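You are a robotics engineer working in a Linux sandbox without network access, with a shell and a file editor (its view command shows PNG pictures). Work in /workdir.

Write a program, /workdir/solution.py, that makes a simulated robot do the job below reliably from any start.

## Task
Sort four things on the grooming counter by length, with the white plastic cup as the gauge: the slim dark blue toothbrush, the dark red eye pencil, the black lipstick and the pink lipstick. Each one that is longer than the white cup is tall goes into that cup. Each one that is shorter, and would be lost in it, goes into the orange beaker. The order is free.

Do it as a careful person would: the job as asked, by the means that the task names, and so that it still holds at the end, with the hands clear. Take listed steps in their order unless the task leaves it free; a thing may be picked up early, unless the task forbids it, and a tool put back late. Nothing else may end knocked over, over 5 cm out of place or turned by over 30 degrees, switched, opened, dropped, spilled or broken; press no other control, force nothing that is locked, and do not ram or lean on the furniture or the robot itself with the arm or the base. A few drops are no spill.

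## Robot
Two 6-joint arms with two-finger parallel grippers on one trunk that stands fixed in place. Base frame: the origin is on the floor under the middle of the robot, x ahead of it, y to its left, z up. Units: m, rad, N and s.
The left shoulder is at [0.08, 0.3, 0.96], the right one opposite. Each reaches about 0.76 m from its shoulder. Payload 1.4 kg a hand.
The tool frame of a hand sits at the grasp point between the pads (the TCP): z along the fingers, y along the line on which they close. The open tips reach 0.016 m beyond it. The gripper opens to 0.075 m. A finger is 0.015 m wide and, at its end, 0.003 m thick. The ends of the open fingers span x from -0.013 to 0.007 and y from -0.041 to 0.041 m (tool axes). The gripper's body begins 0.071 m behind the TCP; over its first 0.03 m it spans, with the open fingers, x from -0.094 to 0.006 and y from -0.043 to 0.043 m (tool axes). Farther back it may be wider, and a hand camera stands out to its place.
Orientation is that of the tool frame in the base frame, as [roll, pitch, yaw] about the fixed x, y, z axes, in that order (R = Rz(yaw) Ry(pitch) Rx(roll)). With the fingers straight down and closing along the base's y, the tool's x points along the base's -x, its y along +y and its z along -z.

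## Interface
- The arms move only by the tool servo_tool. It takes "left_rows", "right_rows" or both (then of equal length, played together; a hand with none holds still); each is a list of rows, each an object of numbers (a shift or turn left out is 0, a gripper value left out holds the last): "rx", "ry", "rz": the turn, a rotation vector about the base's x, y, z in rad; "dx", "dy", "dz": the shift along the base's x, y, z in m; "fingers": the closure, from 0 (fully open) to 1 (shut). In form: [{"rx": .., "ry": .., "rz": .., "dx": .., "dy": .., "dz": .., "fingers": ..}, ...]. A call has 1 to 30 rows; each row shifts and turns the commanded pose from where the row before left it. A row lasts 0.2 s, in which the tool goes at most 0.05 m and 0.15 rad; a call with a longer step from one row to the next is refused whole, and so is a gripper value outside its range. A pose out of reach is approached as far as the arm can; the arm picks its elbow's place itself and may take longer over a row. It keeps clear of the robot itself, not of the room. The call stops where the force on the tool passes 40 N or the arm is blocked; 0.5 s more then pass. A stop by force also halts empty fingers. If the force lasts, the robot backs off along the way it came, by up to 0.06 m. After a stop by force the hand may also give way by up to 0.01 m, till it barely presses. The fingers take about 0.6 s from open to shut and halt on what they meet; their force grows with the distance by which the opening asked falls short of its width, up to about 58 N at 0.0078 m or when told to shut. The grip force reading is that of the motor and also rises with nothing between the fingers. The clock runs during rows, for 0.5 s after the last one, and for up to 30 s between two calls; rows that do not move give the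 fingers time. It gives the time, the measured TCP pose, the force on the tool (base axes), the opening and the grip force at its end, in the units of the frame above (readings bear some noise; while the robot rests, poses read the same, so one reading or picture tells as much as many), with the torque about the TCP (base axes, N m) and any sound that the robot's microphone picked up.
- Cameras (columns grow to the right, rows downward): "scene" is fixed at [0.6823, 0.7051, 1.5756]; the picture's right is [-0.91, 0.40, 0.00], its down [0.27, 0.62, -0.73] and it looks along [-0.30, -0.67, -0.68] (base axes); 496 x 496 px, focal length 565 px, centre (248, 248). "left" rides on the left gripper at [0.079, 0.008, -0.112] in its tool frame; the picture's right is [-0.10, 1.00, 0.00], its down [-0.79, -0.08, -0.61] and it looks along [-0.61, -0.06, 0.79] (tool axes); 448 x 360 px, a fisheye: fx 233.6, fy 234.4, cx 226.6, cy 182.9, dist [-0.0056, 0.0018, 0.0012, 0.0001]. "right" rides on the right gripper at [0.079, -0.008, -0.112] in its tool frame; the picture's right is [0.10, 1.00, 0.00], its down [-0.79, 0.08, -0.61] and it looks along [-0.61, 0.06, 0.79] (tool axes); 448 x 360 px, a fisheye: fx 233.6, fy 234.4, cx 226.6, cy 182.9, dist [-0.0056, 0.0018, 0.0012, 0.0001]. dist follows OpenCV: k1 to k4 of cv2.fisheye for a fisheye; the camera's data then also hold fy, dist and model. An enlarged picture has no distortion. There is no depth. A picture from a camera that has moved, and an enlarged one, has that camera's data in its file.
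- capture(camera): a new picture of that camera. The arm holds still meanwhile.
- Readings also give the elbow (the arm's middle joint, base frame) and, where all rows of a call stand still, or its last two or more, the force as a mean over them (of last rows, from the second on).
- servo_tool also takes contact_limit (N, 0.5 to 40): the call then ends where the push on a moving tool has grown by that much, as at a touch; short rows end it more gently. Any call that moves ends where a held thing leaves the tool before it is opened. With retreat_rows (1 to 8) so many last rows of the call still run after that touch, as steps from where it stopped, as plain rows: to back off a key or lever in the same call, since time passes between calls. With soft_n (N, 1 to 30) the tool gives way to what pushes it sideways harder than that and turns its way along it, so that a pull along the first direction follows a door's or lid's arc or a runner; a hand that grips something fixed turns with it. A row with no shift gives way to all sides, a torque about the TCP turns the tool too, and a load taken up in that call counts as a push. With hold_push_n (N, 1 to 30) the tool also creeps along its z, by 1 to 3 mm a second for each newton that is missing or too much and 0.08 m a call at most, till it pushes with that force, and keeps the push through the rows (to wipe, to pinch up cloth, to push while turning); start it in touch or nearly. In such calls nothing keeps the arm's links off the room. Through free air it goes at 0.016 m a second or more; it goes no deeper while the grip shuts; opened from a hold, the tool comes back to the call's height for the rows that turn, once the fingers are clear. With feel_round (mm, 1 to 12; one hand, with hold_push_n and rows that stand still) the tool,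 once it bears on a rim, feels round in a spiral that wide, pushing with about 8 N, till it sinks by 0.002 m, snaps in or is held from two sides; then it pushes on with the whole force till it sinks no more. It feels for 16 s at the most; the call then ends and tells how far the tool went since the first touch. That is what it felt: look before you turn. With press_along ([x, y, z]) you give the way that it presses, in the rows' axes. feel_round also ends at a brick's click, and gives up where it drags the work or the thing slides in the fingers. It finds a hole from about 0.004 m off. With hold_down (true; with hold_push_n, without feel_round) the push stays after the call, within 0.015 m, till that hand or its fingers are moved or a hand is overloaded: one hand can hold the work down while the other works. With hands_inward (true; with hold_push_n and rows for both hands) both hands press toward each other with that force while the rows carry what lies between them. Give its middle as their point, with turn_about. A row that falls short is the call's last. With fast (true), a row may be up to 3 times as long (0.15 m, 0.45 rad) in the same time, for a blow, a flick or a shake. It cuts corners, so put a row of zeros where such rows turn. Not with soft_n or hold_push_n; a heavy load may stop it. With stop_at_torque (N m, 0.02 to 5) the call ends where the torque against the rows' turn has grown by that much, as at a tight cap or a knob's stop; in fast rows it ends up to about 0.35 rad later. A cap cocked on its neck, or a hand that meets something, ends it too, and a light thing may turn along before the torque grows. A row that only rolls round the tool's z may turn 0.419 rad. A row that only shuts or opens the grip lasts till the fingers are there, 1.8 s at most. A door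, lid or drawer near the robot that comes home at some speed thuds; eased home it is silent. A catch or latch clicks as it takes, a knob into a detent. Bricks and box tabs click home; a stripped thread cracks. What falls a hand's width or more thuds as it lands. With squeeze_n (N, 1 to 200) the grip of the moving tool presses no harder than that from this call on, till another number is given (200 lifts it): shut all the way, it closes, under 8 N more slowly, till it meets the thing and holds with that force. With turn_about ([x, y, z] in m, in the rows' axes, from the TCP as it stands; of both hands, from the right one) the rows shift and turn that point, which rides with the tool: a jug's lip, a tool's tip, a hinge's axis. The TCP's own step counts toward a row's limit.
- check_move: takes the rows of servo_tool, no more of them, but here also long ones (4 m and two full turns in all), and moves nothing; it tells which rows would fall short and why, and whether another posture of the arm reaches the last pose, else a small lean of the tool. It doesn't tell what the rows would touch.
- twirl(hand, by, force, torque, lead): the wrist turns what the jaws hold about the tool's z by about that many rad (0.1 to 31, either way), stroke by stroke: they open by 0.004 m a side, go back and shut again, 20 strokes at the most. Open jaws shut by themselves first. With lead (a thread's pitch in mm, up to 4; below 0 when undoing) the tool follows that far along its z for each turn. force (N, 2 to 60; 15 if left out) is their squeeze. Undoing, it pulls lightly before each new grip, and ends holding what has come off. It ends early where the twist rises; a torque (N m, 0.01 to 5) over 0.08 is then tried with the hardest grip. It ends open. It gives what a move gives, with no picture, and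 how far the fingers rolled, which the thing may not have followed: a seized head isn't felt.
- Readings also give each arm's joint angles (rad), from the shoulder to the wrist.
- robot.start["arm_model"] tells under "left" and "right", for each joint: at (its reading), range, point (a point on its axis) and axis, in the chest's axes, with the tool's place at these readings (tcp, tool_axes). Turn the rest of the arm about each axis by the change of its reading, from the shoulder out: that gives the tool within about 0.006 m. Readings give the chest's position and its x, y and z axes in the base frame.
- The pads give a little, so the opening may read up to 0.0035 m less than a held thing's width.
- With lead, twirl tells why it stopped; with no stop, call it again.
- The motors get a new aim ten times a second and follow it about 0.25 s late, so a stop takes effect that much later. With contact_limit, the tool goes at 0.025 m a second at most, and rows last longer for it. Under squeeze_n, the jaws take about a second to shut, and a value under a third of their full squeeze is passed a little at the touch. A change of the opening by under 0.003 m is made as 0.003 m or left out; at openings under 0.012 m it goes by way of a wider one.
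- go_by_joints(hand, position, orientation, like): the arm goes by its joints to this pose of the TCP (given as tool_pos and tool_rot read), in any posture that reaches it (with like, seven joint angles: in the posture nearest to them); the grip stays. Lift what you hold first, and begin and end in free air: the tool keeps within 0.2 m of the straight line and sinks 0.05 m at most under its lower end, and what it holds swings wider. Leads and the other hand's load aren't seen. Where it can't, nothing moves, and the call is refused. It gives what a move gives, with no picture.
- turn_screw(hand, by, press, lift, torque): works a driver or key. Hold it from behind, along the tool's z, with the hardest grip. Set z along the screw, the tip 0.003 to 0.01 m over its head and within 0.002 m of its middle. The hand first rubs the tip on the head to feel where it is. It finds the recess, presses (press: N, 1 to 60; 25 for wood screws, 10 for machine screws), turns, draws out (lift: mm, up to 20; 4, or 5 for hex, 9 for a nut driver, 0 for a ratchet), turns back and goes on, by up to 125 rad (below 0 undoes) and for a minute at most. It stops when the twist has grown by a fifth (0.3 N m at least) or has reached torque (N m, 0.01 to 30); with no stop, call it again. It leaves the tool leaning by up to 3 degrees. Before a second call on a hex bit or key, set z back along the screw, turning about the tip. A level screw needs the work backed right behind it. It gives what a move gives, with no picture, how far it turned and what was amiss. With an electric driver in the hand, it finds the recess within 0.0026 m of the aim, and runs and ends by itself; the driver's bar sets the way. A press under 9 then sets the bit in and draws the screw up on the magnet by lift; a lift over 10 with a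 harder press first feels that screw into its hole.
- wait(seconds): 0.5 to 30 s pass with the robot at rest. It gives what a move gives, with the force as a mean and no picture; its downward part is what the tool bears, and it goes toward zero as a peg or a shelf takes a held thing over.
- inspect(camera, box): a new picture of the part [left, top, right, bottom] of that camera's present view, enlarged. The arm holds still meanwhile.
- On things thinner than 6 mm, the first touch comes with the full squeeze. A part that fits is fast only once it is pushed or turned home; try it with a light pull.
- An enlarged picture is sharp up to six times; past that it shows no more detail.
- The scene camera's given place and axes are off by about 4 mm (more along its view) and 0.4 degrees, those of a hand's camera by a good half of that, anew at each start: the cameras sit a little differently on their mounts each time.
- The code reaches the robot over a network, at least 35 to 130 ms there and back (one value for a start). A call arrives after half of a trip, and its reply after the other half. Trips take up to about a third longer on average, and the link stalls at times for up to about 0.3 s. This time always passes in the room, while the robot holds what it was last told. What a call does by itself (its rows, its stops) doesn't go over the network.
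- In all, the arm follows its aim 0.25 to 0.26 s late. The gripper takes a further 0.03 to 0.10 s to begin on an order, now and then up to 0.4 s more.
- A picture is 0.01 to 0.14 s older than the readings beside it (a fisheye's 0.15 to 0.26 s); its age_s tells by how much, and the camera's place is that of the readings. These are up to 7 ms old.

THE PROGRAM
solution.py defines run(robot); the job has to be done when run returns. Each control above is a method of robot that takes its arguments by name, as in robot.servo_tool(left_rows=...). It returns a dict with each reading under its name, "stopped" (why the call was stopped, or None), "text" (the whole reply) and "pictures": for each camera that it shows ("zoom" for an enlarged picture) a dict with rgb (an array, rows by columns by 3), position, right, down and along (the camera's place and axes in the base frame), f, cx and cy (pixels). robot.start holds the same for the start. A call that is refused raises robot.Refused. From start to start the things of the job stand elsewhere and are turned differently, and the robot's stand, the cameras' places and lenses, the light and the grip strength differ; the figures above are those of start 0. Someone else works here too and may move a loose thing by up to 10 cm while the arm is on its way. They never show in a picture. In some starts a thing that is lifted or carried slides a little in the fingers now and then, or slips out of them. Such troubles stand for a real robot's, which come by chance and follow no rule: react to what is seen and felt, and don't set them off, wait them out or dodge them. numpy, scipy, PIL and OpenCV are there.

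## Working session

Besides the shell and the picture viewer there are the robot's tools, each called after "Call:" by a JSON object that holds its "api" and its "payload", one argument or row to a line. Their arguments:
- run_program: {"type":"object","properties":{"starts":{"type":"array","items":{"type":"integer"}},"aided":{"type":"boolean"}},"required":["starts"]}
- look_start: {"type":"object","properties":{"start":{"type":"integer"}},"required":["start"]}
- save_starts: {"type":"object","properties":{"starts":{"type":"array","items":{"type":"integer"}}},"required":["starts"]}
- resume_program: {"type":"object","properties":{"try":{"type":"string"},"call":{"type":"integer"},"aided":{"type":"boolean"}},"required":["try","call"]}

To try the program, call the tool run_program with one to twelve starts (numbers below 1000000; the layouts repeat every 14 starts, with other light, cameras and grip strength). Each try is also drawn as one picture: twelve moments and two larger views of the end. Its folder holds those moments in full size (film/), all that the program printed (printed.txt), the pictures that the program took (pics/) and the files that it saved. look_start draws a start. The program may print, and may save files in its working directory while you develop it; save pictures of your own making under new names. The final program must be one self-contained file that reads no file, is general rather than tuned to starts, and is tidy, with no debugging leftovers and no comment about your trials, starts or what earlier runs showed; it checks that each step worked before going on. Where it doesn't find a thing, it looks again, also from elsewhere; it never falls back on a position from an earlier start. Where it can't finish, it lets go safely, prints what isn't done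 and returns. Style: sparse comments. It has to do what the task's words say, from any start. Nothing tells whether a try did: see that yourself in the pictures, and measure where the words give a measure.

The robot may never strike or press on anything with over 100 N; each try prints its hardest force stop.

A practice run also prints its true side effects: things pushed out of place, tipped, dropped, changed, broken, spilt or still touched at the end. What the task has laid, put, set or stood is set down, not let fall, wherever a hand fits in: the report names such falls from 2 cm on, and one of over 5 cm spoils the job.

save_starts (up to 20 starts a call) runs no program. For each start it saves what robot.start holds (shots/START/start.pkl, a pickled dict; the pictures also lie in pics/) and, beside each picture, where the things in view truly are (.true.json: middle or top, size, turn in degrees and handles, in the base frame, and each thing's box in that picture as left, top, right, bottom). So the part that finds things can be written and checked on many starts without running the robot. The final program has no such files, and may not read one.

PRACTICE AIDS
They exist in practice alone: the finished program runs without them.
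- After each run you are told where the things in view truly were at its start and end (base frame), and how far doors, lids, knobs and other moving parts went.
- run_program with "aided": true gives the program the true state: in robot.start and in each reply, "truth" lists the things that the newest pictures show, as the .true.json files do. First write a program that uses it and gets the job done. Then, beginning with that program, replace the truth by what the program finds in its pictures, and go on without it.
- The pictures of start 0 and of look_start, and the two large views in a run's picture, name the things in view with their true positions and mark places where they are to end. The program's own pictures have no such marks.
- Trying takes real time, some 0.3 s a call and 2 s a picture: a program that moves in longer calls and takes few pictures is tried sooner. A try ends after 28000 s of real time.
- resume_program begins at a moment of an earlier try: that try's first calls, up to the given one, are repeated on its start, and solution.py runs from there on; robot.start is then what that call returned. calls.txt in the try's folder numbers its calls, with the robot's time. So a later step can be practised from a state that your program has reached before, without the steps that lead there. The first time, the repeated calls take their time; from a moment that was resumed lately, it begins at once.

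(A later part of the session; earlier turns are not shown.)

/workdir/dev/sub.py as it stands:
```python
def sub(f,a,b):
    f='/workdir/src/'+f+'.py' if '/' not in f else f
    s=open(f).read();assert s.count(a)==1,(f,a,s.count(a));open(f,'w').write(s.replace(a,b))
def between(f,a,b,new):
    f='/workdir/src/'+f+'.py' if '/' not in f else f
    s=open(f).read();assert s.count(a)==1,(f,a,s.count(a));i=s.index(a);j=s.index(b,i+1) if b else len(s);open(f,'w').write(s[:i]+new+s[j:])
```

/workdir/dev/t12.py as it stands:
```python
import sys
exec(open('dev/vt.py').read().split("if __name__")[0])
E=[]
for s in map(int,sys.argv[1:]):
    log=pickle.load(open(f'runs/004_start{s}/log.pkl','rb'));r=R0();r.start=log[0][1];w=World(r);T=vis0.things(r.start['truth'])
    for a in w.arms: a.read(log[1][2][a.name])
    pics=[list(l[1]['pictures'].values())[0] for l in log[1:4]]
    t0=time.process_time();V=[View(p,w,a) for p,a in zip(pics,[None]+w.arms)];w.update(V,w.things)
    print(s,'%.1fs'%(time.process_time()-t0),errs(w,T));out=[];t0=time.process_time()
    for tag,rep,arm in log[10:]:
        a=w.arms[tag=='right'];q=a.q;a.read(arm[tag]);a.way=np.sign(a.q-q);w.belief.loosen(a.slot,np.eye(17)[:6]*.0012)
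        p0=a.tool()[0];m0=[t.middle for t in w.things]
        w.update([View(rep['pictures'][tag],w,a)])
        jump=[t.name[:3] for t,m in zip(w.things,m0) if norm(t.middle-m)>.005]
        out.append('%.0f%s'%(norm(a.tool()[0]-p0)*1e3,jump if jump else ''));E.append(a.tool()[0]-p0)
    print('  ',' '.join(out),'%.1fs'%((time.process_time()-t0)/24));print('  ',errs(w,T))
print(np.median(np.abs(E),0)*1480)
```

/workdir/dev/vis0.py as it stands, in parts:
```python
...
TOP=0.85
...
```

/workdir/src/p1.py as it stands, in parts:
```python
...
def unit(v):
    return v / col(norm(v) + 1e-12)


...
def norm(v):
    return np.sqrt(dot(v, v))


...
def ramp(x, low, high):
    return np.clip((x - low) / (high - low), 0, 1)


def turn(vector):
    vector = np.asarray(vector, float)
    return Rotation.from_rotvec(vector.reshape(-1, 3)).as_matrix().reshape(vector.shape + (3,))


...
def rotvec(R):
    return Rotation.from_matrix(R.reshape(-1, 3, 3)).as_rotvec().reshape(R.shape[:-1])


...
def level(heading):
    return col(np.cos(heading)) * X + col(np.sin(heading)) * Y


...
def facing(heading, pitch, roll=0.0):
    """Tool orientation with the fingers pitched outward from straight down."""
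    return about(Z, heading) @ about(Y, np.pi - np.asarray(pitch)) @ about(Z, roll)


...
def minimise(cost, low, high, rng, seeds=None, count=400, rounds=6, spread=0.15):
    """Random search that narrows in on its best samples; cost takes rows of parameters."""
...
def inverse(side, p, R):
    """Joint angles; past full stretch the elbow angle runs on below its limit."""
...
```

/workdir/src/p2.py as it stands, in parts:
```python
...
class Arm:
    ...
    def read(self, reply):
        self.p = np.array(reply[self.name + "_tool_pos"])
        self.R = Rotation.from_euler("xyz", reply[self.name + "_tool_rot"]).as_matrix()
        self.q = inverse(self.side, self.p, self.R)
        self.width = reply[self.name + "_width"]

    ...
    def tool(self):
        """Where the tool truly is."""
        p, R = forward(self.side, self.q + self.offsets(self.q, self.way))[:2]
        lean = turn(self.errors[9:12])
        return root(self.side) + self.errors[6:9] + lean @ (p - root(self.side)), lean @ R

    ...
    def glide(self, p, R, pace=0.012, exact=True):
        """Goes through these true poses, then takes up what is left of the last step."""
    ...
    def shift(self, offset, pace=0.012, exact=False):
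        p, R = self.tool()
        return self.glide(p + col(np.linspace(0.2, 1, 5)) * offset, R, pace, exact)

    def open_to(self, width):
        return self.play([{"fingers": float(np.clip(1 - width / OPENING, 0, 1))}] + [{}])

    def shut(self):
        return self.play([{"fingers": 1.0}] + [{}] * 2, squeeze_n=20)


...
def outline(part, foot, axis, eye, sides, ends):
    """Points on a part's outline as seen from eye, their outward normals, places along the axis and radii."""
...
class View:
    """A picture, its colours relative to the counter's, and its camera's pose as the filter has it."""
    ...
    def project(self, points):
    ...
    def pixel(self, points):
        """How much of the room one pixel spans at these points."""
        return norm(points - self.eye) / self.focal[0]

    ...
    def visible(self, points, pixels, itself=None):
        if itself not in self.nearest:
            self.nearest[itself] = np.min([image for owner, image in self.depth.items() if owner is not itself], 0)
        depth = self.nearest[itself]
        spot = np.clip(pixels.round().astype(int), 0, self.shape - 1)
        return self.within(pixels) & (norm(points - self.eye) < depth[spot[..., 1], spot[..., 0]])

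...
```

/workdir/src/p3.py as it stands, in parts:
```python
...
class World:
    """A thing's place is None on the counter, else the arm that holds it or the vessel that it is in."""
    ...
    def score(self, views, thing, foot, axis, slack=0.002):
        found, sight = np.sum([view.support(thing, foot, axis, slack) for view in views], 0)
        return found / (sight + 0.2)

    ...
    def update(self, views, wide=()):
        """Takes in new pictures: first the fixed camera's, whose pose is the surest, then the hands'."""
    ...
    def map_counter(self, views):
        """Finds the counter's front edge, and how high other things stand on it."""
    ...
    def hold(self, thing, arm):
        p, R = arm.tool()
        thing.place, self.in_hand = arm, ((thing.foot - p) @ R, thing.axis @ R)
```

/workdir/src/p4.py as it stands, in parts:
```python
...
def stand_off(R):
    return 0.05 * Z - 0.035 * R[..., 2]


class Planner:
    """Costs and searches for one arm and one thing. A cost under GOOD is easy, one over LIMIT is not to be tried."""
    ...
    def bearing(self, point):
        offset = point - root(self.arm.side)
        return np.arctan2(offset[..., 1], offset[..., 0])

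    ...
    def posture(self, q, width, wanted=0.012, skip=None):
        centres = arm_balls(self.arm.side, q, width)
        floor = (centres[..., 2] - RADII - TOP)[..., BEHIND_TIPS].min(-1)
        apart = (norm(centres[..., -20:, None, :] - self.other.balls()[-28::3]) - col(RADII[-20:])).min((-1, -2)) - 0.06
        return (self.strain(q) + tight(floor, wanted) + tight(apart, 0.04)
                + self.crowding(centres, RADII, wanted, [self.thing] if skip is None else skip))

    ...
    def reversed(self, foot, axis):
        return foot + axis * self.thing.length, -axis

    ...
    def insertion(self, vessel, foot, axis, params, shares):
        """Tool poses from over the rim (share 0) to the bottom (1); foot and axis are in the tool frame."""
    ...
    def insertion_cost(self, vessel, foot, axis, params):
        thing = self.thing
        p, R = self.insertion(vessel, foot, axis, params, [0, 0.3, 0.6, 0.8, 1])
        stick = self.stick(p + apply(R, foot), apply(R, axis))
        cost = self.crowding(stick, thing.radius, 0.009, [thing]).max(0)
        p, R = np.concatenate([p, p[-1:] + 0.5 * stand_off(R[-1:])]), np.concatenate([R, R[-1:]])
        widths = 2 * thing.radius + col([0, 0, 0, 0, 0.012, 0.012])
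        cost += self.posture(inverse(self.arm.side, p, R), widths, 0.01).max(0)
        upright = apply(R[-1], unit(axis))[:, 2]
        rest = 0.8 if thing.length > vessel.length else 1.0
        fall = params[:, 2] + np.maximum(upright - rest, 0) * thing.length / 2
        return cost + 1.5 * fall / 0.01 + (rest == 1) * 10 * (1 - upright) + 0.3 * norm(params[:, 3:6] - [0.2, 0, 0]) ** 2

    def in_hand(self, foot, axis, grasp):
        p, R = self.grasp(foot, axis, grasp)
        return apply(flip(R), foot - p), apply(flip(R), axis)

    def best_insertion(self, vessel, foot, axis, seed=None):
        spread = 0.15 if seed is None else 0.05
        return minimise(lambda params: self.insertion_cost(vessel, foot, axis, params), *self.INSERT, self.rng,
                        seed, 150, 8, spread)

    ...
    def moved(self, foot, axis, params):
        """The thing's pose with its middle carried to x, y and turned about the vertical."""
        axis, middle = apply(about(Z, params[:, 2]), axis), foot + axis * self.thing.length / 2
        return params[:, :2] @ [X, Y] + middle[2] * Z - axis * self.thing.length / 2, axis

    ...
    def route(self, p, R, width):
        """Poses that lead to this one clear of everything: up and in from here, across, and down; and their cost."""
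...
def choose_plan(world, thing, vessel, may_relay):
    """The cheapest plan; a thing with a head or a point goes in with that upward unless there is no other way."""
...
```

```bash
cd /workdir; python3 - <<'E'
import sys;sys.path.insert(0,'dev')
from sub import *
sub('p4','''        return cost + 1.5 * fall / 0.01 + (rest == 1) * 10 * (1 - upright) + 0.3 * norm(params[:, 3:6] - [0.2, 0, 0]) ** 2
''','''        cost += fall / 0.01 + (fall / 0.015) ** 2 + 0.3 * norm(params[:, 3:6] - [0.2, 0, 0]) ** 2
        if rest == 1:
            to_come = any(t.place is not vessel and t.size < vessel.size and t is not thing for t in self.world.items)
            far_side = params[:, :2] @ level(self.bearing(vessel.foot))[:2]
            cost += 15 * (1 - upright) + to_come * 2 * ramp(far_side, 0.018, 0)
        return cost
''')
E
cat > src/p5.py <<'E'


# ---------------------------------------------------------------- the job

class Job:
    def __init__(self, robot):
        self.robot, self.world = robot, World(robot)
        self.rng = self.world.rng
        self.tries = {thing: 0 for thing in self.world.items}
        self.relays = dict(self.tries)

    def vessel_for(self, thing):
        return self.world.cup if thing.size > self.world.cup.size else self.world.beaker

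    def undone(self):
        return [thing for thing in self.world.items if thing.place is not self.vessel_for(thing)]

    # ---- looking

    def look(self, arms, focus=None, wide=()):
        """Updates the model from the scene camera, an enlargement of the focus, and these arms' cameras."""
        views = [View(self.robot.capture(camera="scene")["pictures"]["scene"], self.world)]
        if focus is not None:
            half = 0.11 / views[0].pixel(focus)
            spot = np.clip(views[0].project(focus), half, views[0].shape - half)
            box = np.r_[spot - half, spot + half].tolist()
            views.append(View(self.robot.inspect(camera="scene", box=box)["pictures"]["zoom"], self.world))
        views += [View(self.robot.capture(camera=arm.name)["pictures"][arm.name], self.world, arm) for arm in arms]
        self.world.update(views, wide)
        return views

    def look_from_elsewhere(self, spot, wide):
        """Takes a hand's camera to a new place that looks steeply down on the spot."""
        options = []
        for arm in self.world.arms:
            planner = Planner(self.world, arm)
            wish = self.rng.normal(0, 0.3, 3) - Z

            def pose(params):
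                return params[:, :3], facing(planner.bearing(params[:, :3]) + params[:, 3], params[:, 4], params[:, 5])

            def cost(params):
                p, R = pose(params)
                ray = spot - p - R @ [0.079, 0, -0.112]
                aim = dot(unit(ray), R @ unit(np.array([-0.25, 0, 1])))
                return (planner.posture(inverse(arm.side, p, R), OPENING, 0.05) + 30 * ramp(aim, 0.97, 0)
                        + 4 * (1 - unit(ray) @ unit(wish)) + 5 * norm(ray))

            params, value = minimise(cost, [0.3, -0.5, 1.02, -0.6, -0.1, -1.7], [0.7, 0.5, 1.2, 0.6, 1.2, 1.7], self.rng, None, 150)
            options.append((value + self.rng.random(), arm, *(part[0] for part in pose(params[None]))))
        _, arm, p, R = min(options, key=lambda option: option[0])
        if self.travel(Planner(self.world, arm), p, R):
            self.look([arm], spot, wide)
        self.park(arm)

    def find(self, things):
        """Looks for these things from several places until each is seen."""
        for _ in range(4):
            missing = [thing for thing in things if not thing.seen]
            if not missing:
                return True
            spot = missing[0].middle if missing[0].known else self.rng.uniform([0.5, -0.35, TOP], [0.7, 0.35, TOP])
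            self.look_from_elsewhere(spot, missing)
            things = missing
        return all(thing.seen for thing in things)

    # ---- moving

    def travel(self, planner, p, R, exact=False):
        arm = planner.arm
        path, cost = planner.route(p, R, arm.width)
        return cost < Planner.LIMIT and arm.glide(*path, 0.018 if planner.thing and planner.thing.place is arm else 0.025, exact)

    def park(self, arm):
        """Takes the arm to where its camera sees the counter and it hides nothing."""
        p, R = np.array([0.35, 0.24 * arm.side, 1.1]), facing(-0.35 * arm.side, 0.6)
        for _ in range(3):
            if norm(arm.tool()[0] - p) < 0.03 or self.travel(Planner(self.world, arm), p, R):
                break
            arm.shift(0.6 * stand_off(arm.tool()[1]))
        if arm.width < OPENING - 0.004 and arm.tool()[0][2] > 1.0:
            arm.open_to(OPENING)

    def holds(self, arm, thing):
        return 0.3 * thing.radius < arm.width < 2 * thing.radius + 0.006

    def let_go(self, arm, thing, place):
        arm.open_to(2 * thing.radius + 0.012)
        if thing.place is arm:
            p, R = arm.tool()
            self.world.put(thing, p + R @ self.world.in_hand[0], R @ self.world.in_hand[1], place)
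        arm.shift(stand_off(arm.tool()[1]))

    def touch_down(self, arm, p, R):
        """Lowers the tool to a pose that should just touch the counter, and on until it does."""
        for depth in (0.003, 0.006):
            if not arm.glide(p - depth * Z, R, 0.004, exact=False):
                return False
            if arm.tool()[0][2] > p[2] - depth + 0.0015:
                break
        return True

    # ---- the steps

    def pick(self, plan):
        """True if the thing is held, False if that failed, None if the plan no longer fits what is seen."""
        planner, world = plan.planner, self.world
        arm, thing, grasp = planner.arm, planner.thing, plan.params[:4]
        p, R = planner.grasp(*plan.pose(), grasp)
        before = [t.middle for t in world.things]
        if not self.travel(planner, p + stand_off(R), R):
            return False
        self.look([arm], thing.middle)
        if not thing.seen:
            return False
        if max(norm(t.middle - was) for t, was in zip(world.things, before)) > 0.02:
            return None
        p, R = planner.grasp(*plan.pose(), grasp)
        arm.open_to(grasp[3])
        hover = 0.008 * Z * thing.lies
        if not arm.glide(p + hover + col([0.7, 0.35, 0]) * stand_off(R), R, 0.008):
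            return False
        if thing.lies and not self.touch_down(arm, p, R):
            return False
        arm.shut()
        if not self.holds(arm, thing):
            return False
        world.hold(thing, arm)
        arm.shift(0.012 * Z, 0.005)
        arm.shift(stand_off(R), 0.008)
        if not self.holds(arm, thing):
            return False
        self.look([arm], arm.tool()[0])
        return thing.seen

    def insert(self, plan, vessel):
        planner, world = plan.planner, self.world
        arm, thing, params = planner.arm, planner.thing, plan.params[4:]
        for attempt in range(6):
            foot, axis = planner.reversed(*world.in_hand) if plan.swapped else world.in_hand
            params, cost = planner.best_insertion(vessel, foot, axis, params)
            if cost > Planner.GOOD:
                params, cost = min((params, cost), planner.best_insertion(vessel, foot, axis), key=lambda r: r[1])
            if cost > Planner.LIMIT + 6:
                return False
            p, R = (part[:, 0] for part in planner.insertion(vessel, foot, axis, params[None], np.linspace(0, 1, 9)))
            here = arm.tool()
            if attempt and vessel.seen and norm(p[0] - here[0]) < 0.02 and norm(rotvec(R[0] @ here[1].T)) < 0.25:
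                break
            if not self.travel(planner, p[0], R[0]) or not self.holds(arm, thing):
                return False
            self.look(world.arms, (vessel.middle + arm.tool()[0]) / 2)
        else:
            return False
        if not (arm.glide(p[0], R[0], 0.008) and arm.glide(p, R, 0.008) and self.holds(arm, thing)):
            return False
        self.let_go(arm, thing, vessel)
        return True

    def relay(self, plan):
        """Lays the thing down at the plan's new place."""
        planner = plan.planner
        arm, thing = planner.arm, planner.thing
        foot, axis = planner.moved(*plan.lay_from, plan.params[None, 4:7])
        p, R = planner.grasp(foot[0], axis[0], plan.params[:4])
        if not (self.travel(planner, p + 0.6 * stand_off(R), R) and self.holds(arm, thing)):
            return False
        if not (arm.glide(p + col([0.5, 0.25, 0]) * stand_off(R) + 0.008 * Z, R, 0.008) and arm.glide(p, R, 0.004, False)):
            return False
        self.let_go(arm, thing, None)
        return True

    def sort(self, thing):
        """One attempt to move the thing on toward its vessel."""
        world, vessel = self.world, self.vessel_for(thing)
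        plan = choose_plan(world, thing, vessel, self.relays[thing] < 3)
        if plan.cost > Planner.LIMIT + 6:
            self.tries[thing] += 2
            return
        arm = plan.planner.arm
        self.park(plan.planner.other)
        plan.lay_from = [part.copy() for part in plan.pose()]
        held = self.pick(plan)
        if held is None:
            return
        self.relays[thing] += not plan.direct
        done = held and (self.insert(plan, vessel) if plan.direct else self.relay(plan))
        self.tries[thing] += not done
        if not done:
            self.let_go(arm, thing, None)
        self.park(arm)
        self.look(world.arms, thing.middle, [thing])
        self.find([thing])

    def work(self):
        world = self.world
        for arm in world.arms:
            arm.shift(0.08 * Z - 0.02 * X, 0.025)
            self.park(arm)
        world.map_counter(self.look(world.arms, wide=world.things))
        self.find(world.things)
        for _ in range(24):
            ready = [thing for thing in self.undone() if thing.known and self.tries[thing] < 5]
            if not (ready and world.cup.known and world.beaker.known):
                break
            self.sort(min(ready, key=lambda thing: (self.tries[thing] // 2, round(thing.length, 2))))

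    def finish(self):
        for arm in self.world.arms:
            self.park(arm)
        for thing in self.undone():
            print(f"Not done: the {thing.name} is not in the {self.vessel_for(thing).name}.")


def run(robot):
    job = Job(robot)
    job.work()
    job.finish()
E
cat > dev/hook.py <<'E'


# DEV HOOK
import pickle, time, traceback
np.set_printoptions(precision=1, suppress=True, linewidth=200)
_run = run
_S = {'n': 0, 'log': [], 'clock': 0}
def _say(*a): print('[%d %.0fs]' % (len(_S['log']), _S['clock']), *a, file=_S['f'], flush=True)
def _desc(t):
    if not t.known: return t.name[:3] + ' ?'
    a = unit(t.axis)
    return '%s%s%s@%s el%.0f az%.0f x%.2f' % (t.name[:3], '' if t.seen else '?', '' if t.place is None else '<' + t.place.name[:3] + '>', np.round(t.middle * 1e3).astype(int), np.degrees(np.arcsin(a[2])), np.degrees(np.arctan2(a[1], a[0])), norm(t.axis))
def _draw(v, w):
    z = 1
    im = v.rgb[:, :, ::-1].copy()
    for t in w.things:
        if not t.known: continue
        for part in t.parts:
            P = outline(part, t.foot, t.axis, v.eye, 8, 8 if t.wall else 2)[0]; U = v.project(P)
            for p, ok in zip(U, v.visible(P, U, t)):
                if abs(p).max() < 2000: cv2.circle(im, tuple(int(round(x)) for x in p), 1, ((0, 255, 0) if t.seen else (0, 0, 255)) if ok else (255, 200, 0), -1)
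    for a in w.arms:
        p, R = a.tool()
        for side in (1, -1):
            for x, z_ in FINGER_TIP:
                u = v.project(p + R @ [x, side * a.width / 2, z_])
                if abs(u).max() < 2000: cv2.circle(im, tuple(int(round(x)) for x in u), 1, (0, 255, 255), -1)
    return cv2.copyMakeBorder(im, 0, 496 - im.shape[0], 0, 0, 0)
def _wrap(cls, name, after):
    f = getattr(cls, name) if cls else globals()[name]
    def g(*a, **k):
        t = time.process_time(); r = f(*a, **k); after(r, time.process_time() - t, *a, **k); return r
    setattr(cls, name, g) if cls else globals().__setitem__(name, g)
def _looked(views, dt, job, arms, focus=None, wide=()):
    w = job.world; now = {t: (t.middle, t.seen, t.place) for t in w.things}; old = _S.get('old', {})
    ch = [t for t in w.things if t not in old or norm(now[t][0] - old[t][0]) > .003 or now[t][2] is not old[t][2] or t in wide or (not t.seen and t.place is None)]
    _S['old'] = now; _S['n'] += 1
    txt = ''
    for t in w.items:
        if isinstance(t.place, Arm):
            f, a = w.in_hand; u = unit(a); txt = ' inhand a=%.0f s=%.0f y=%.1f w=%.1f' % (np.degrees(np.arctan2(-u[0], -u[2])), -f @ u * 1e3, (f - (f @ u) * u)[1] * 1e3, t.place.width * 1e3)
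    _say('look%d %.1fs' % (_S['n'], dt), '; '.join(_desc(t) + ' sc%.2f' % w.score(views, t, t.foot, t.axis) for t in ch) + txt)
    cv2.imwrite('look%02d.jpg' % _S['n'], np.hstack([_draw(v, w) for v in views]))
def _planned(pl, dt, world, thing, *a):
    P = pl.params; s = f"{pl.planner.arm.name} {'D' if pl.direct else 'R'}{'s' if pl.swapped else ''} c={pl.cost:.1f} a={np.degrees(P[0]):.0f} spin={np.degrees(P[1]):.0f} s={P[2]*1e3:.0f} "
    _say('PLAN %.1fs' % dt, thing.name, s + (f"drop={P[6]*1e3:.0f} lean={np.degrees(P[7]):.0f}" if pl.direct else f"to={P[4:6]*1e3} turn={np.degrees(P[6]):.0f}"))
def _glided(r, dt, arm, p, R, *a, **k):
    p = np.reshape(p, (-1, 3))[-1]; _say('  glide', arm.name[0], np.round(p * 1e3).astype(int), 'err', (arm.tool()[0] - p) * 1e3, '' if r else 'STOPPED ' + str(_S['last'].get('stopped')), 'F', _S['last'].get(arm.name + '_wrist_force'))
_wrap(Job, 'look', _looked); _wrap(None, 'choose_plan', _planned); _wrap(Arm, 'glide', _glided)
_wrap(View, '__init__', lambda r, dt, v, pic, *a: setattr(v, 'rgb', pic['rgb']))
_wrap(Arm, 'shut', lambda r, dt, a: _say('  shut w=%.1f f=%s' % (a.width * 1e3, _S['last'].get(a.name + '_grip_force')), np.round(a.tool()[0] * 1e3, 1)))
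_wrap(Planner, 'route', lambda r, dt, *a: r[1] > 3 and _say('  route cost %.1f' % r[1]))
_wrap(Planner, 'best_insertion', lambda r, dt, pl, *a: pl.thing.place is pl.arm and _say('  insertion c=%.1f drop=%.0f lean=%.0f foot=%s' % (r[1], r[0][2] * 1e3, np.degrees(r[0][3]), r[0][:2] * 1e3)))
for _n in ('pick', 'insert', 'relay', 'look_from_elsewhere'): _wrap(Job, _n, lambda r, dt, *a, _n=_n: _say(_n.upper(), r))
_wrap(World, 'map_counter', lambda r, dt, w, v: (_say('edge', w.edge * 1e3), cv2.imwrite('clutter.png', cv2.resize((w.clutter * 1000).astype(np.uint8), None, fx=4, fy=4, interpolation=0))))
class _Robot:
    def __init__(s, r): s.r = r; s.start = r.start; s.Refused = r.Refused
    def __getattr__(s, name):
        def f(**k):
            rep = getattr(s.r, name)(**k); _S['log'].append((name, k, {a: b for a, b in rep.items() if a != 'text'}))
            if 'clock' in rep: _S['clock'] = rep['clock']; _S['last'] = rep
            if rep.get('stopped') or any('sound' in a for a in rep): _say('REPLY', rep['stopped'], {a: b for a, b in rep.items() if 'sound' in a})
            return rep
        return f
def run(robot):
    _S['f'] = open('trace.txt', 'w')
    try: _run(_Robot(robot))
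    except Exception: print(traceback.format_exc()[-900:]); _say(traceback.format_exc())
    pickle.dump((robot.start, _S['log']), open('log.pkl', 'wb'))
    print('calls', len(_S['log']), 'clock', _S['clock'], 'cpu %.0f' % time.process_time())
E
cat > build.sh <<'E'
cd /workdir; if [ "$1" = final ]; then cat src/p[1-9].py > solution.py; else cat src/p[1-9].py dev/hook.py > solution.py; fi; python3 -m py_compile solution.py
E
sh build.sh
```

```text
(no output)
```

Call:
{"api": "run_program", "payload": {
  "starts": [0]
}}

```text
start 0: the program ran to its end; ended at 402 s after 200 calls; force stops 0; side effects: none; picture: runs/006_start0/film.png
truly, at the start (base frame, m): eye pencil middle [0.503, -0.157, 0.854], turned -121.0 degrees; rinsing cup middle [0.642, 0.176, 0.898], turned 117.0 degrees; lipstick middle [0.61, -0.173, 0.882], turned 90.0 degrees; measuring beaker middle [0.631, -0.052, 0.89], turned -137.0 degrees; lipstick middle [0.54, 0.017, 0.882], turned 90.0 degrees; spare toothbrush middle [0.511, 0.35, 0.858], turned 120.0 degrees; lipstick cap middle [0.61, -0.173, 0.901], turned 90.0 degrees; lipstick cap middle [0.54, 0.017, 0.901], turned 90.0 degrees; gel brush middle [0.735, -0.311, 0.856], turned -92.0 degrees; brush soap bottle middle [0.78, 0.3, 0.906], turned -90.0 degrees; electric toothbrush power button middle [0.763, 0.41, 0.94], slid to -0.0 (shut 0.0, open 0.002); rechargeable battery middle [0.76, 0.157, 0.875], turned 90.0 degrees; brush soap bottle pump middle [0.774, 0.3, 0.99], slid to -0.0 (shut 0.0, open 0.014); electric toothbrush middle [0.78, 0.41, 0.95], turned -90.0 degrees; rechargeable battery middle [0.75, 0.107, 0.875], turned 90.0 degrees; toothbrush head middle [0.772, 0.41, 1.047],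 turned to -0.0 degrees (shut 0.0, open 360.0)
truly, at the end (base frame, m): eye pencil middle [0.65, 0.173, 0.907], turned -11.0 degrees; rinsing cup middle [0.642, 0.176, 0.898], turned 117.0 degrees; measuring beaker middle [0.631, -0.052, 0.89], turned -137.0 degrees; spare toothbrush middle [0.616, 0.179, 0.937], turned 80.0 degrees; lipstick cap middle [0.619, -0.056, 0.905], turned 98.0 degrees; lipstick cap middle [0.646, -0.047, 0.905], turned 109.0 degrees; brush soap bottle pump middle [0.774, 0.3, 0.99], slid to -0.0 (shut 0.0, open 0.014)
truly, parts that move: electric toothbrush power button slides from 0 (shut) to 2 (open) mm: -0 at the start, -0 to -0 on the way, -0 at the end; brush soap bottle pump slides from 0 (shut) to 14 (open) mm: -0 at the start, -0 to -0 on the way, -0 at the end; toothbrush head turns from 0 (shut) to 360 (open) degrees: -0 at the start, -0 to -0 on the way, -0 at the end; nail drawer slides from 0 (shut) to 400 (open) mm: 0 at the start, 0 to 0 on the way, 0 at the end; dental drawer slides from 0 (shut) to 400 (open) mm: 0 at the start, 0 to 0 on the way, 0 at the end; bath thermometer power button slides from 0 (shut) to 2 (open) mm: -0 at the start, -0 to -0 on the way, -0 at the end; ultrasonic cleaner start button slides from 0 (shut) to 3 (open) mm: -0 at the start, -0 to -0 on the way, -0 at the end; spares drawer slides from 0 (shut) to 400 (open) mm: 0 at the start, 0 to 0 on the way, 0 at the end
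calls 200 clock 400.8 cpu 71
```

View /workdir/runs/006_start0/film.png

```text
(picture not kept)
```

```bash
cd /workdir; cut -c1-190 runs/006_start0/trace.txt | sed 's/ F \[.*//' 
```

```text
[1 2s]   glide l [377 298 968] err [-0.4 -0.4 -0.7] 
[2 6s]   glide l [ 350  240 1100] err [-1.5  2.   2.6] 
[3 8s]   glide r [ 378 -298  967] err [-0.4 -0.3  0.1] 
[4 12s]   glide r [ 350 -240 1100] err [ 1.1 -0.2 -1.7] 
[7 12s] look1 4.6s whi@[642 172 899] el90 az-93 x1.03 sc0.59; ora@[629 -59 891] el90 az-26 x1.03 sc0.90; pin@[538  11 886] el90 az137 x1.01 sc0.94; bla@[ 607 -182  886] el90 az134 x1.01 sc0.
[7 12s] edge [455.8   1. ]
[7 12s] PLAN 2.0s pink lipstick right D c=1.3 a=43 spin=-35 s=60 drop=2 lean=-2
[8 24s]   glide r [511  12 988] err [-1.9  0.5  1.8] 
[11 24s] look2 0.6s 
[15 32s]   glide r [535  11 912] err [ 0.6  0.1 -3.1] 
[16 35s]   shut w=20.9 f=17.3 [534.4  10.3 908.7]
[17 37s]   glide r [534  10 921] err [-0.5 -0.4 -1.5] 
[18 40s]   glide r [510  11 995] err [1.6 0.3 1. ] 
[21 40s] look3 0.6s pin<rig>@[514  12 975] el89 az-102 x1.00 sc0.90 inhand a=42 s=57 y=-0.3 w=20.9
[21 40s] PICK True
[21 40s]   insertion c=1.1 drop=2 lean=-3 foot=[13.9  5.8]
[22 46s]   glide r [ 614  -82 1009] err [ 0.1 -0.2  3.2] 
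[26 46s] look4 1.0s pin<rig>@[622 -79 994] el75 az-156 x1.01 sc0.91 inhand a=43 s=57 y=-0.0 w=20.9
[26 46s]   insertion c=1.0 drop=2 lean=-3 foot=[14.3  5.7]
[28 50s]   glide r [ 614  -83 1009] err [-0.9 -0.9 -0.6] 
[30 56s]   glide r [638 -55 915] err [ 0.3 -0.9  0.4] 
[32 60s]   glide r [615 -63 990] err [ 2.2 -1.9 -1.6] 
[32 60s] INSERT True
[33 65s]   glide r [ 350 -240 1100] err [-1.2  0.4  1.4] 
[38 67s] look5 1.8s pin<ora>@[640 -52 893] el84 az-10 x1.01 sc0.71
[38 67s] PLAN 1.9s black lipstick right D c=1.7 a=46 spin=-9 s=63 drop=9 lean=6
[39 76s]   glide r [ 579 -182  989] err [1.9 0.6 0.5] 
[42 76s] look6 0.7s 
[46 86s]   glide r [ 604 -181  915] err [0.2 1.3 0.1] 
[47 89s]   shut w=20.9 f=16.3 [ 605.3 -179.7  915.4]
[48 91s]   glide r [ 605 -180  927] err [-1.  -1.4 -4.4] 
[49 95s]   glide r [ 579 -183  997] err [ 0.7 -0.8  1.4] 
[52 95s] look7 1.1s bla<rig>@[ 580 -183  971] el89 az82 x1.01 sc0.91 inhand a=46 s=63 y=0.3 w=20.9
[52 95s] PICK True
[52 95s]   insertion c=1.1 drop=4 lean=6 foot=[-15.7  -1.7]
[53 101s]   glide r [ 625  -79 1018] err [ 0.8 -0.1  3.1] 
[57 101s] look8 1.2s bla<rig>@[627 -78 994] el86 az-155 x1.01 sc0.90 inhand a=46 s=63 y=0.5 w=20.9
[57 101s]   insertion c=1.2 drop=5 lean=6 foot=[-15.1  -2.6]
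[60 107s]   glide r [ 624  -78 1017] err [-0.5 -0.1 10.2] 
[61 112s]   glide r [620 -60 923] err [ 2.  -1.8 -0.4] 
[63 116s]   glide r [600 -67 999] err [ 0.8 -1.8  1. ] 
[63 116s] INSERT True
[64 120s]   glide r [ 350 -240 1100] err [-0.5  0.3 -1.2] 
[69 122s] look9 2.4s bla<whi>@[640 160 892] el69 az142 x1.01 sc0.51
[69 122s] PLAN 2.5s black lipstick left D c=17.1 a=58 spin=61 s=59 drop=26 lean=2
[70 134s]   glide l [606 145 981] err [ 3.2 -1.3 -1.5] 
[73 134s] look10 0.6s eye?@[ 497 -168  854] el0 az-121 x1.03 sc0.00
[73 134s] PICK False
[75 139s]   glide l [ 584  122 1046] err [-1.4  1.3 -3. ] 
[77 147s]   glide l [ 350  240 1100] err [ 0.9 -0.8  2.7] 
[82 148s] look11 2.3s bla<ora>@[617 -62 891] el85 az-110 x1.01 sc0.28
[82 148s] PLAN 8.5s eye pencil right Rs c=3.6 a=115 spin=-2 s=58 to=[478.2  25.9] turn=30
[83 164s]   glide r [ 483 -188  949] err [ 1.1 -1.  -1.8] 
[86 164s] look12 0.7s 
[89 174s]   glide r [ 492 -176  876] err [ 0.9 -0.4  0.3] 
[90 176s]   glide r [ 492 -176  865] err [-0.7 -0.6  2.9] 
[91 179s]   shut w=7.0 f=34.8 [ 487.  -174.4  866.9]
[92 181s]   glide r [ 487 -174  879] err [ 4.3 -1.8 -3.8] 
[93 184s]   glide r [ 483 -188  957] err [-0.2 -0.1 -0.4] 
[96 184s] look13 1.0s eye<rig>@[ 488 -180  942] el-0 az-122 x1.03 sc0.80 inhand a=-66 s=77 y=-0.2 w=7.0
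[96 184s] PICK True
[97 191s]   glide r [477   7 917] err [ 0.9 -0.3 -1.1] 
[99 194s]   glide r [478  16 876] err [-0.4 -1.2  0.4] 
[100 196s]   glide r [478  16 868] err [ 2.3 -0.   0.8] 
[102 200s]   glide r [480   3 950] err [-3.6 -0.9  0.9] 
[102 200s] RELAY True
[103 206s]   glide r [ 350 -240 1100] err [-0.5  1.7 -0.4] 
[108 208s] look14 2.7s eye@[483  26 854] el0 az-92 x1.03 sc0.86
[108 208s] PLAN 2.2s eye pencil left D c=2.8 a=109 spin=7 s=106 drop=3 lean=22
[109 220s]   glide l [476  -3 951] err [ 0.6  0.9 -1.3] 
[112 220s] look15 0.7s 
[114 226s]   glide l [480 -14 876] err [1.8 1.7 0.4] 
[115 228s]   glide l [480 -14 865] err [1.5 1.6 6.2] 
[116 230s]   shut w=6.7 f=43.8 [479.5 -14.3 869.7]
[117 232s]   glide l [480 -14 882] err [0.5 0.  0.4] 
[118 236s]   glide l [476  -3 965] err [-2.7 -2.7 -6.3] 
[121 236s] look16 1.0s eye<lef>@[476  35 942] el-0 az-91 x1.04 sc0.84 inhand a=109 s=108 y=0.0 w=6.7
[121 236s] PICK True
[121 236s]   insertion c=1.6 drop=2 lean=25 foot=[-17.7   7.2]
[123 247s]   glide l [ 693  160 1067] err [-0.9 -1.2 -0.2] 
[127 247s] look17 1.5s eye<lef>@[ 679  161 1025] el54 az-5 x1.04 sc0.82 inhand a=108 s=109 y=1.0 w=6.7
[127 247s]   insertion c=1.4 drop=2 lean=24 foot=[-17.8   2.9]
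[128 252s]   glide l [ 698  151 1065] err [-0.2 -1.9  1.2] 
[129 257s]   glide l [656 169 963] err [ 0.2 -0.4  0.6] 
[131 261s]   glide l [ 622  177 1017] err [-0.4 -1.  -3. ] 
[131 261s] INSERT True
[132 266s]   glide l [ 350  240 1100] err [-1.5 -1.   4. ] 
[137 267s] look18 3.4s eye<whi>@[652 168 912] el57 az-5 x1.04 sc0.81
[137 267s] PLAN 4.5s toothbrush left Rs c=0.4 a=101 spin=-1 s=76 to=[489.3 394.8] turn=48
[138 281s]   glide l [487 334 952] err [ 2.1 -0.3 -1.2] 
[141 281s] look19 0.6s 
[145 292s]   glide l [493 337 875] err [-0.6 -0.1  0.4] 
[146 294s]   glide l [493 337 864] err [-0.6 -0.2  3.1] 
[147 296s]   shut w=9.3 f=18.9 [489.2 340.9 866.9]
[148 298s]   glide l [489 341 879] err [ 0.8 -1.5 -5.5] 
[149 302s]   glide l [484 337 958] err [ 1.4 -1.5  3.7] 
[152 302s] look20 1.0s too<lef>@[504 348 951] el-4 az-148 x1.03 sc0.83 inhand a=-83 s=117 y=0.9 w=9.3
[152 302s] PICK True
[153 309s]   glide l [484 373 918] err [ 0.8 -0.2 -3.9] 
[154 312s]   glide l [485 376 875] err [ 0.1 -1.6  1.6] 
[155 313s]   glide l [485 376 867] err [-1.2 -1.3  2.9] 
[157 318s]   glide l [481 369 952] err [ 0.5  2.  -0.9] 
[157 318s] RELAY True
[159 326s]   glide l [ 350  240 1100] err [ 3.5 -0.2  1.8] 
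[164 328s] look21 3.0s too@[491 392 855] el0 az-102 x1.03 sc0.69
[164 328s] PLAN 1.4s toothbrush left D c=3.2 a=73 spin=1 s=125 drop=2 lean=-13
[166 341s]   glide l [481 350 951] err [-2.4 -1.7 -0.5] 
[169 341s] look22 0.6s 
[173 351s]   glide l [484 360 876] err [-0.1 -0.4 -0.9] 
[174 353s]   glide l [484 360 865] err [-0.7  0.3  2.3] 
[175 356s]   shut w=9.6 f=26.0 [480.6 360.9 867. ]
[176 358s]   glide l [481 361 879] err [ 1.5 -0.5 -1.7] 
[177 362s]   glide l [479 351 961] err [ 0.  -0.1  3.9] 
[180 362s] look23 0.9s too<lef>@[486 385 955] el-1 az-102 x1.04 sc0.84 inhand a=74 s=132 y=-0.2 w=9.6
[180 362s] PICK True
[180 362s]   insertion c=2.5 drop=2 lean=-16 foot=[ 5.7 18.4]
[182 377s]   glide l [ 575  156 1078] err [-0.  -1.  -7.2] 
[186 377s] look24 1.3s too<lef>@[ 604  162 1045] el58 az-155 x1.04 sc0.76 inhand a=73 s=133 y=0.8 w=9.6
[186 377s]   insertion c=2.5 drop=2 lean=-17 foot=[ 7.6 17.9]
[189 383s]   glide l [ 563  158 1074] err [-0.   0.8 -1.4] 
[192 390s]   glide l [596 163 977] err [-0.6 -1.  -2.6] 
[194 394s]   glide l [ 561  165 1024] err [1.9 0.  4.7] 
[194 394s] INSERT True
[195 399s]   glide l [ 350  240 1100] err [-0.   0.8  3.2] 
[200 401s] look25 2.5s too<whi>@[613 184 949] el68 az123 x1.05 sc0.46
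```

```bash
cd /workdir; cat > dev/t14.py <<'E'
import sys,pickle,glob
exec(''.join(open(f).read() for f in sorted(glob.glob('src/p1.py'))))
np.set_printoptions(precision=1,suppress=True,linewidth=200)
start,log=pickle.load(open(sys.argv[1]+'/log.pkl','rb'))
def meas(r,h): return np.array(r[h+'_tool_pos']),Rotation.from_euler('xyz',r[h+'_tool_rot']).as_matrix()
for h,s in (('right',-1),('left',1)):
    p,R=np.array([.4,.3*s,.89]),facing(0,0);q0=inverse(s,*meas(start,h));print(h,(inverse(s,p,R)-q0)*1e3);n=0
    for i,(name,k,rep) in enumerate(log):
        if name!='servo_tool' or h+'_rows' not in k: continue
        c0=inverse(s,p,R)
        for r in k[h+'_rows']:
            p=p+[r.get(a,0) for a in('dx','dy','dz')];R=turn([r.get(a,0) for a in('rx','ry','rz')])@R
        q=inverse(s,*meas(rep,h));c=inverse(s,p,R)
        if h=='right' and 7<i<66: print(i+1,len(k[h+'_rows']),'dcmd',np.round((c-c0)*1e3).astype(int),'dq',np.round((q-q0)*1e3).astype(int),'lag',np.round((c-q)*1e3).astype(int))
        q0=q
E
python3 dev/t14.py runs/006_start0
```

```text
right [ -3.7   6.4 -31.   31.5   7.6   4.9]
12 2 dcmd [0 0 0 0 0 0] dq [ 0  0  0  1  1 -1] lag [ -8  33 -70  57   0   5]
13 15 dcmd [ -33   57  207 -273   -7  -23] dq [ -35   68  172 -252   -2  -23] lag [ -7  22 -35  36  -6   4]
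14 3 dcmd [  8   1 -19  16  -6   0] dq [  5   8 -10  11  -6   1] lag [ -5  15 -43  41  -6   3]
15 3 dcmd [-11 -31  24 -23  -1  -1] dq [ -6  -2   9 -14   1  -1] lag [ -9 -14 -28  33  -8   2]
16 3 dcmd [0 0 0 0 0 0] dq [-1 -4  7  0 -1 -2] lag [ -8 -11 -35  32  -7   4]
17 6 dcmd [  9   0 -63  62   9   1] dq [  4  -7 -29  37  -1  -2] lag [ -3  -3 -69  58   3   7]
18 15 dcmd [  28  -37 -240  291   16   39] dq [  28  -56 -211  276   12   32] lag [ -3  16 -98  72   7  14]
22 18 dcmd [-321 -165  457 -678 -419 -562] dq [-318 -166  400 -639 -409 -547] lag [ -6  17 -42  34  -2  -1]
27 3 dcmd [ 15 -26  34 -27  32  19] dq [  8  -1  29 -22  18   9] lag [  1  -9 -36  29  11   9]
28 3 dcmd [  0   0 -29  24   6   0] dq [  4  -3 -11  16  11   0] lag [ -2  -6 -55  37   6   9]
29 20 dcmd [  23  391 -382  213    1   33] dq [  23  353 -363  190    5   31] lag [ -2  32 -73  61   2  11]
30 3 dcmd [  0  15 -18  21 -13   2] dq [ -1  20 -30  33 -13   3] lag [ -1  27 -61  48   1   9]
31 2 dcmd [0 0 0 0 0 0] dq [ 1 -1  0 -1  3  2] lag [ -2  28 -61  50  -2   8]
32 11 dcmd [   2 -131 -104  210   12    3] dq [  -1 -115  -84  197    1    2] lag [  1  12 -82  63   9   9]
33 20 dcmd [ -260 -1034   841   415  -197  -258] dq [ -250 -1031   792   444  -187  -245] lag [ -9   9 -33  34   0  -5]
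34 2 dcmd [0 0 0 0 0 0] dq [ 0 -8  9  0 -1 -2] lag [ -9  17 -42  35   0  -3]
39 17 dcmd [  90  692 -233 -669  241  292] dq [  86  683 -221 -669  238  287] lag [ -4  25 -55  35   3   2]
43 2 dcmd [0 0 0 0 0 0] dq [  0   8 -15   2   3   0] lag [ -5  17 -39  33   0   2]
44 16 dcmd [  -8  120  135 -231   -6   -8] dq [  -4  118  126 -232   -3   -6] lag [ -8  19 -31  34  -3   0]
45 3 dcmd [ -4   9 -34  17  -3  -1] dq [ -2  11 -21  16  -1  -1] lag [-10  17 -43  35  -5   0]
46 3 dcmd [ -2 -26  21 -27  -2   0] dq [ -2  -2   4 -14  -1   0] lag [-10  -7 -26  23  -6   0]
47 3 dcmd [0 0 0 0 0 0] dq [ -4   0   2  -8 -11  -3] lag [ -6  -7 -28  31   5   3]
48 6 dcmd [  9  -9 -49  57   9   1] dq [  4  -5 -30  46   3  -4] lag [  0 -11 -47  42  11   7]
49 15 dcmd [   7 -126 -101  229    5   17] dq [   7 -135  -94  228    7   12] lag [ -1  -1 -55  43  10  12]
53 16 dcmd [ 134  381 -634  219  -31  -11] dq [ 137  329 -583  187  -22    2] lag [  -4   51 -105   75    0   -1]
58 3 dcmd [ 17  15 -23  21  27  12] dq [ 15  12 -22  31  22   2] lag [  -2   53 -106   65    5    9]
59 3 dcmd [-11  -2  24 -28 -11   0] dq [ -5   7  19 -25  -3   0] lag [  -8   45 -100   62   -2    9]
60 4 dcmd [  8 -21 -49  36   0   0] dq [  4  -4 -57  43  -1   1] lag [ -4  28 -93  56  -2   7]
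61 20 dcmd [ 25 167  72 -50   0  37] dq [ 24 148  70 -61  -1  39] lag [ -2  47 -91  66   0   5]
62 2 dcmd [0 0 0 0 0 0] dq [ 0  1 -2  1  0  0] lag [ -2  46 -89  65   0   5]
63 11 dcmd [   5   58 -437  379   14    5] dq [   5  -37 -248  285    8    6] lag [  -2  141 -278  159    5    4]
64 20 dcmd [ -274 -1256  1325    31  -246  -352] dq [ -263 -1128  1078   158  -236  -339] lag [-13  13 -31  32  -5  -9]
65 2 dcmd [0 0 0 0 0 0] dq [-1 -1  1  3 -4 -4] lag [-11  14 -32  30   0  -5]
left [ -8.4   8.4 -29.1  24.7  -6.6   3.2]
```

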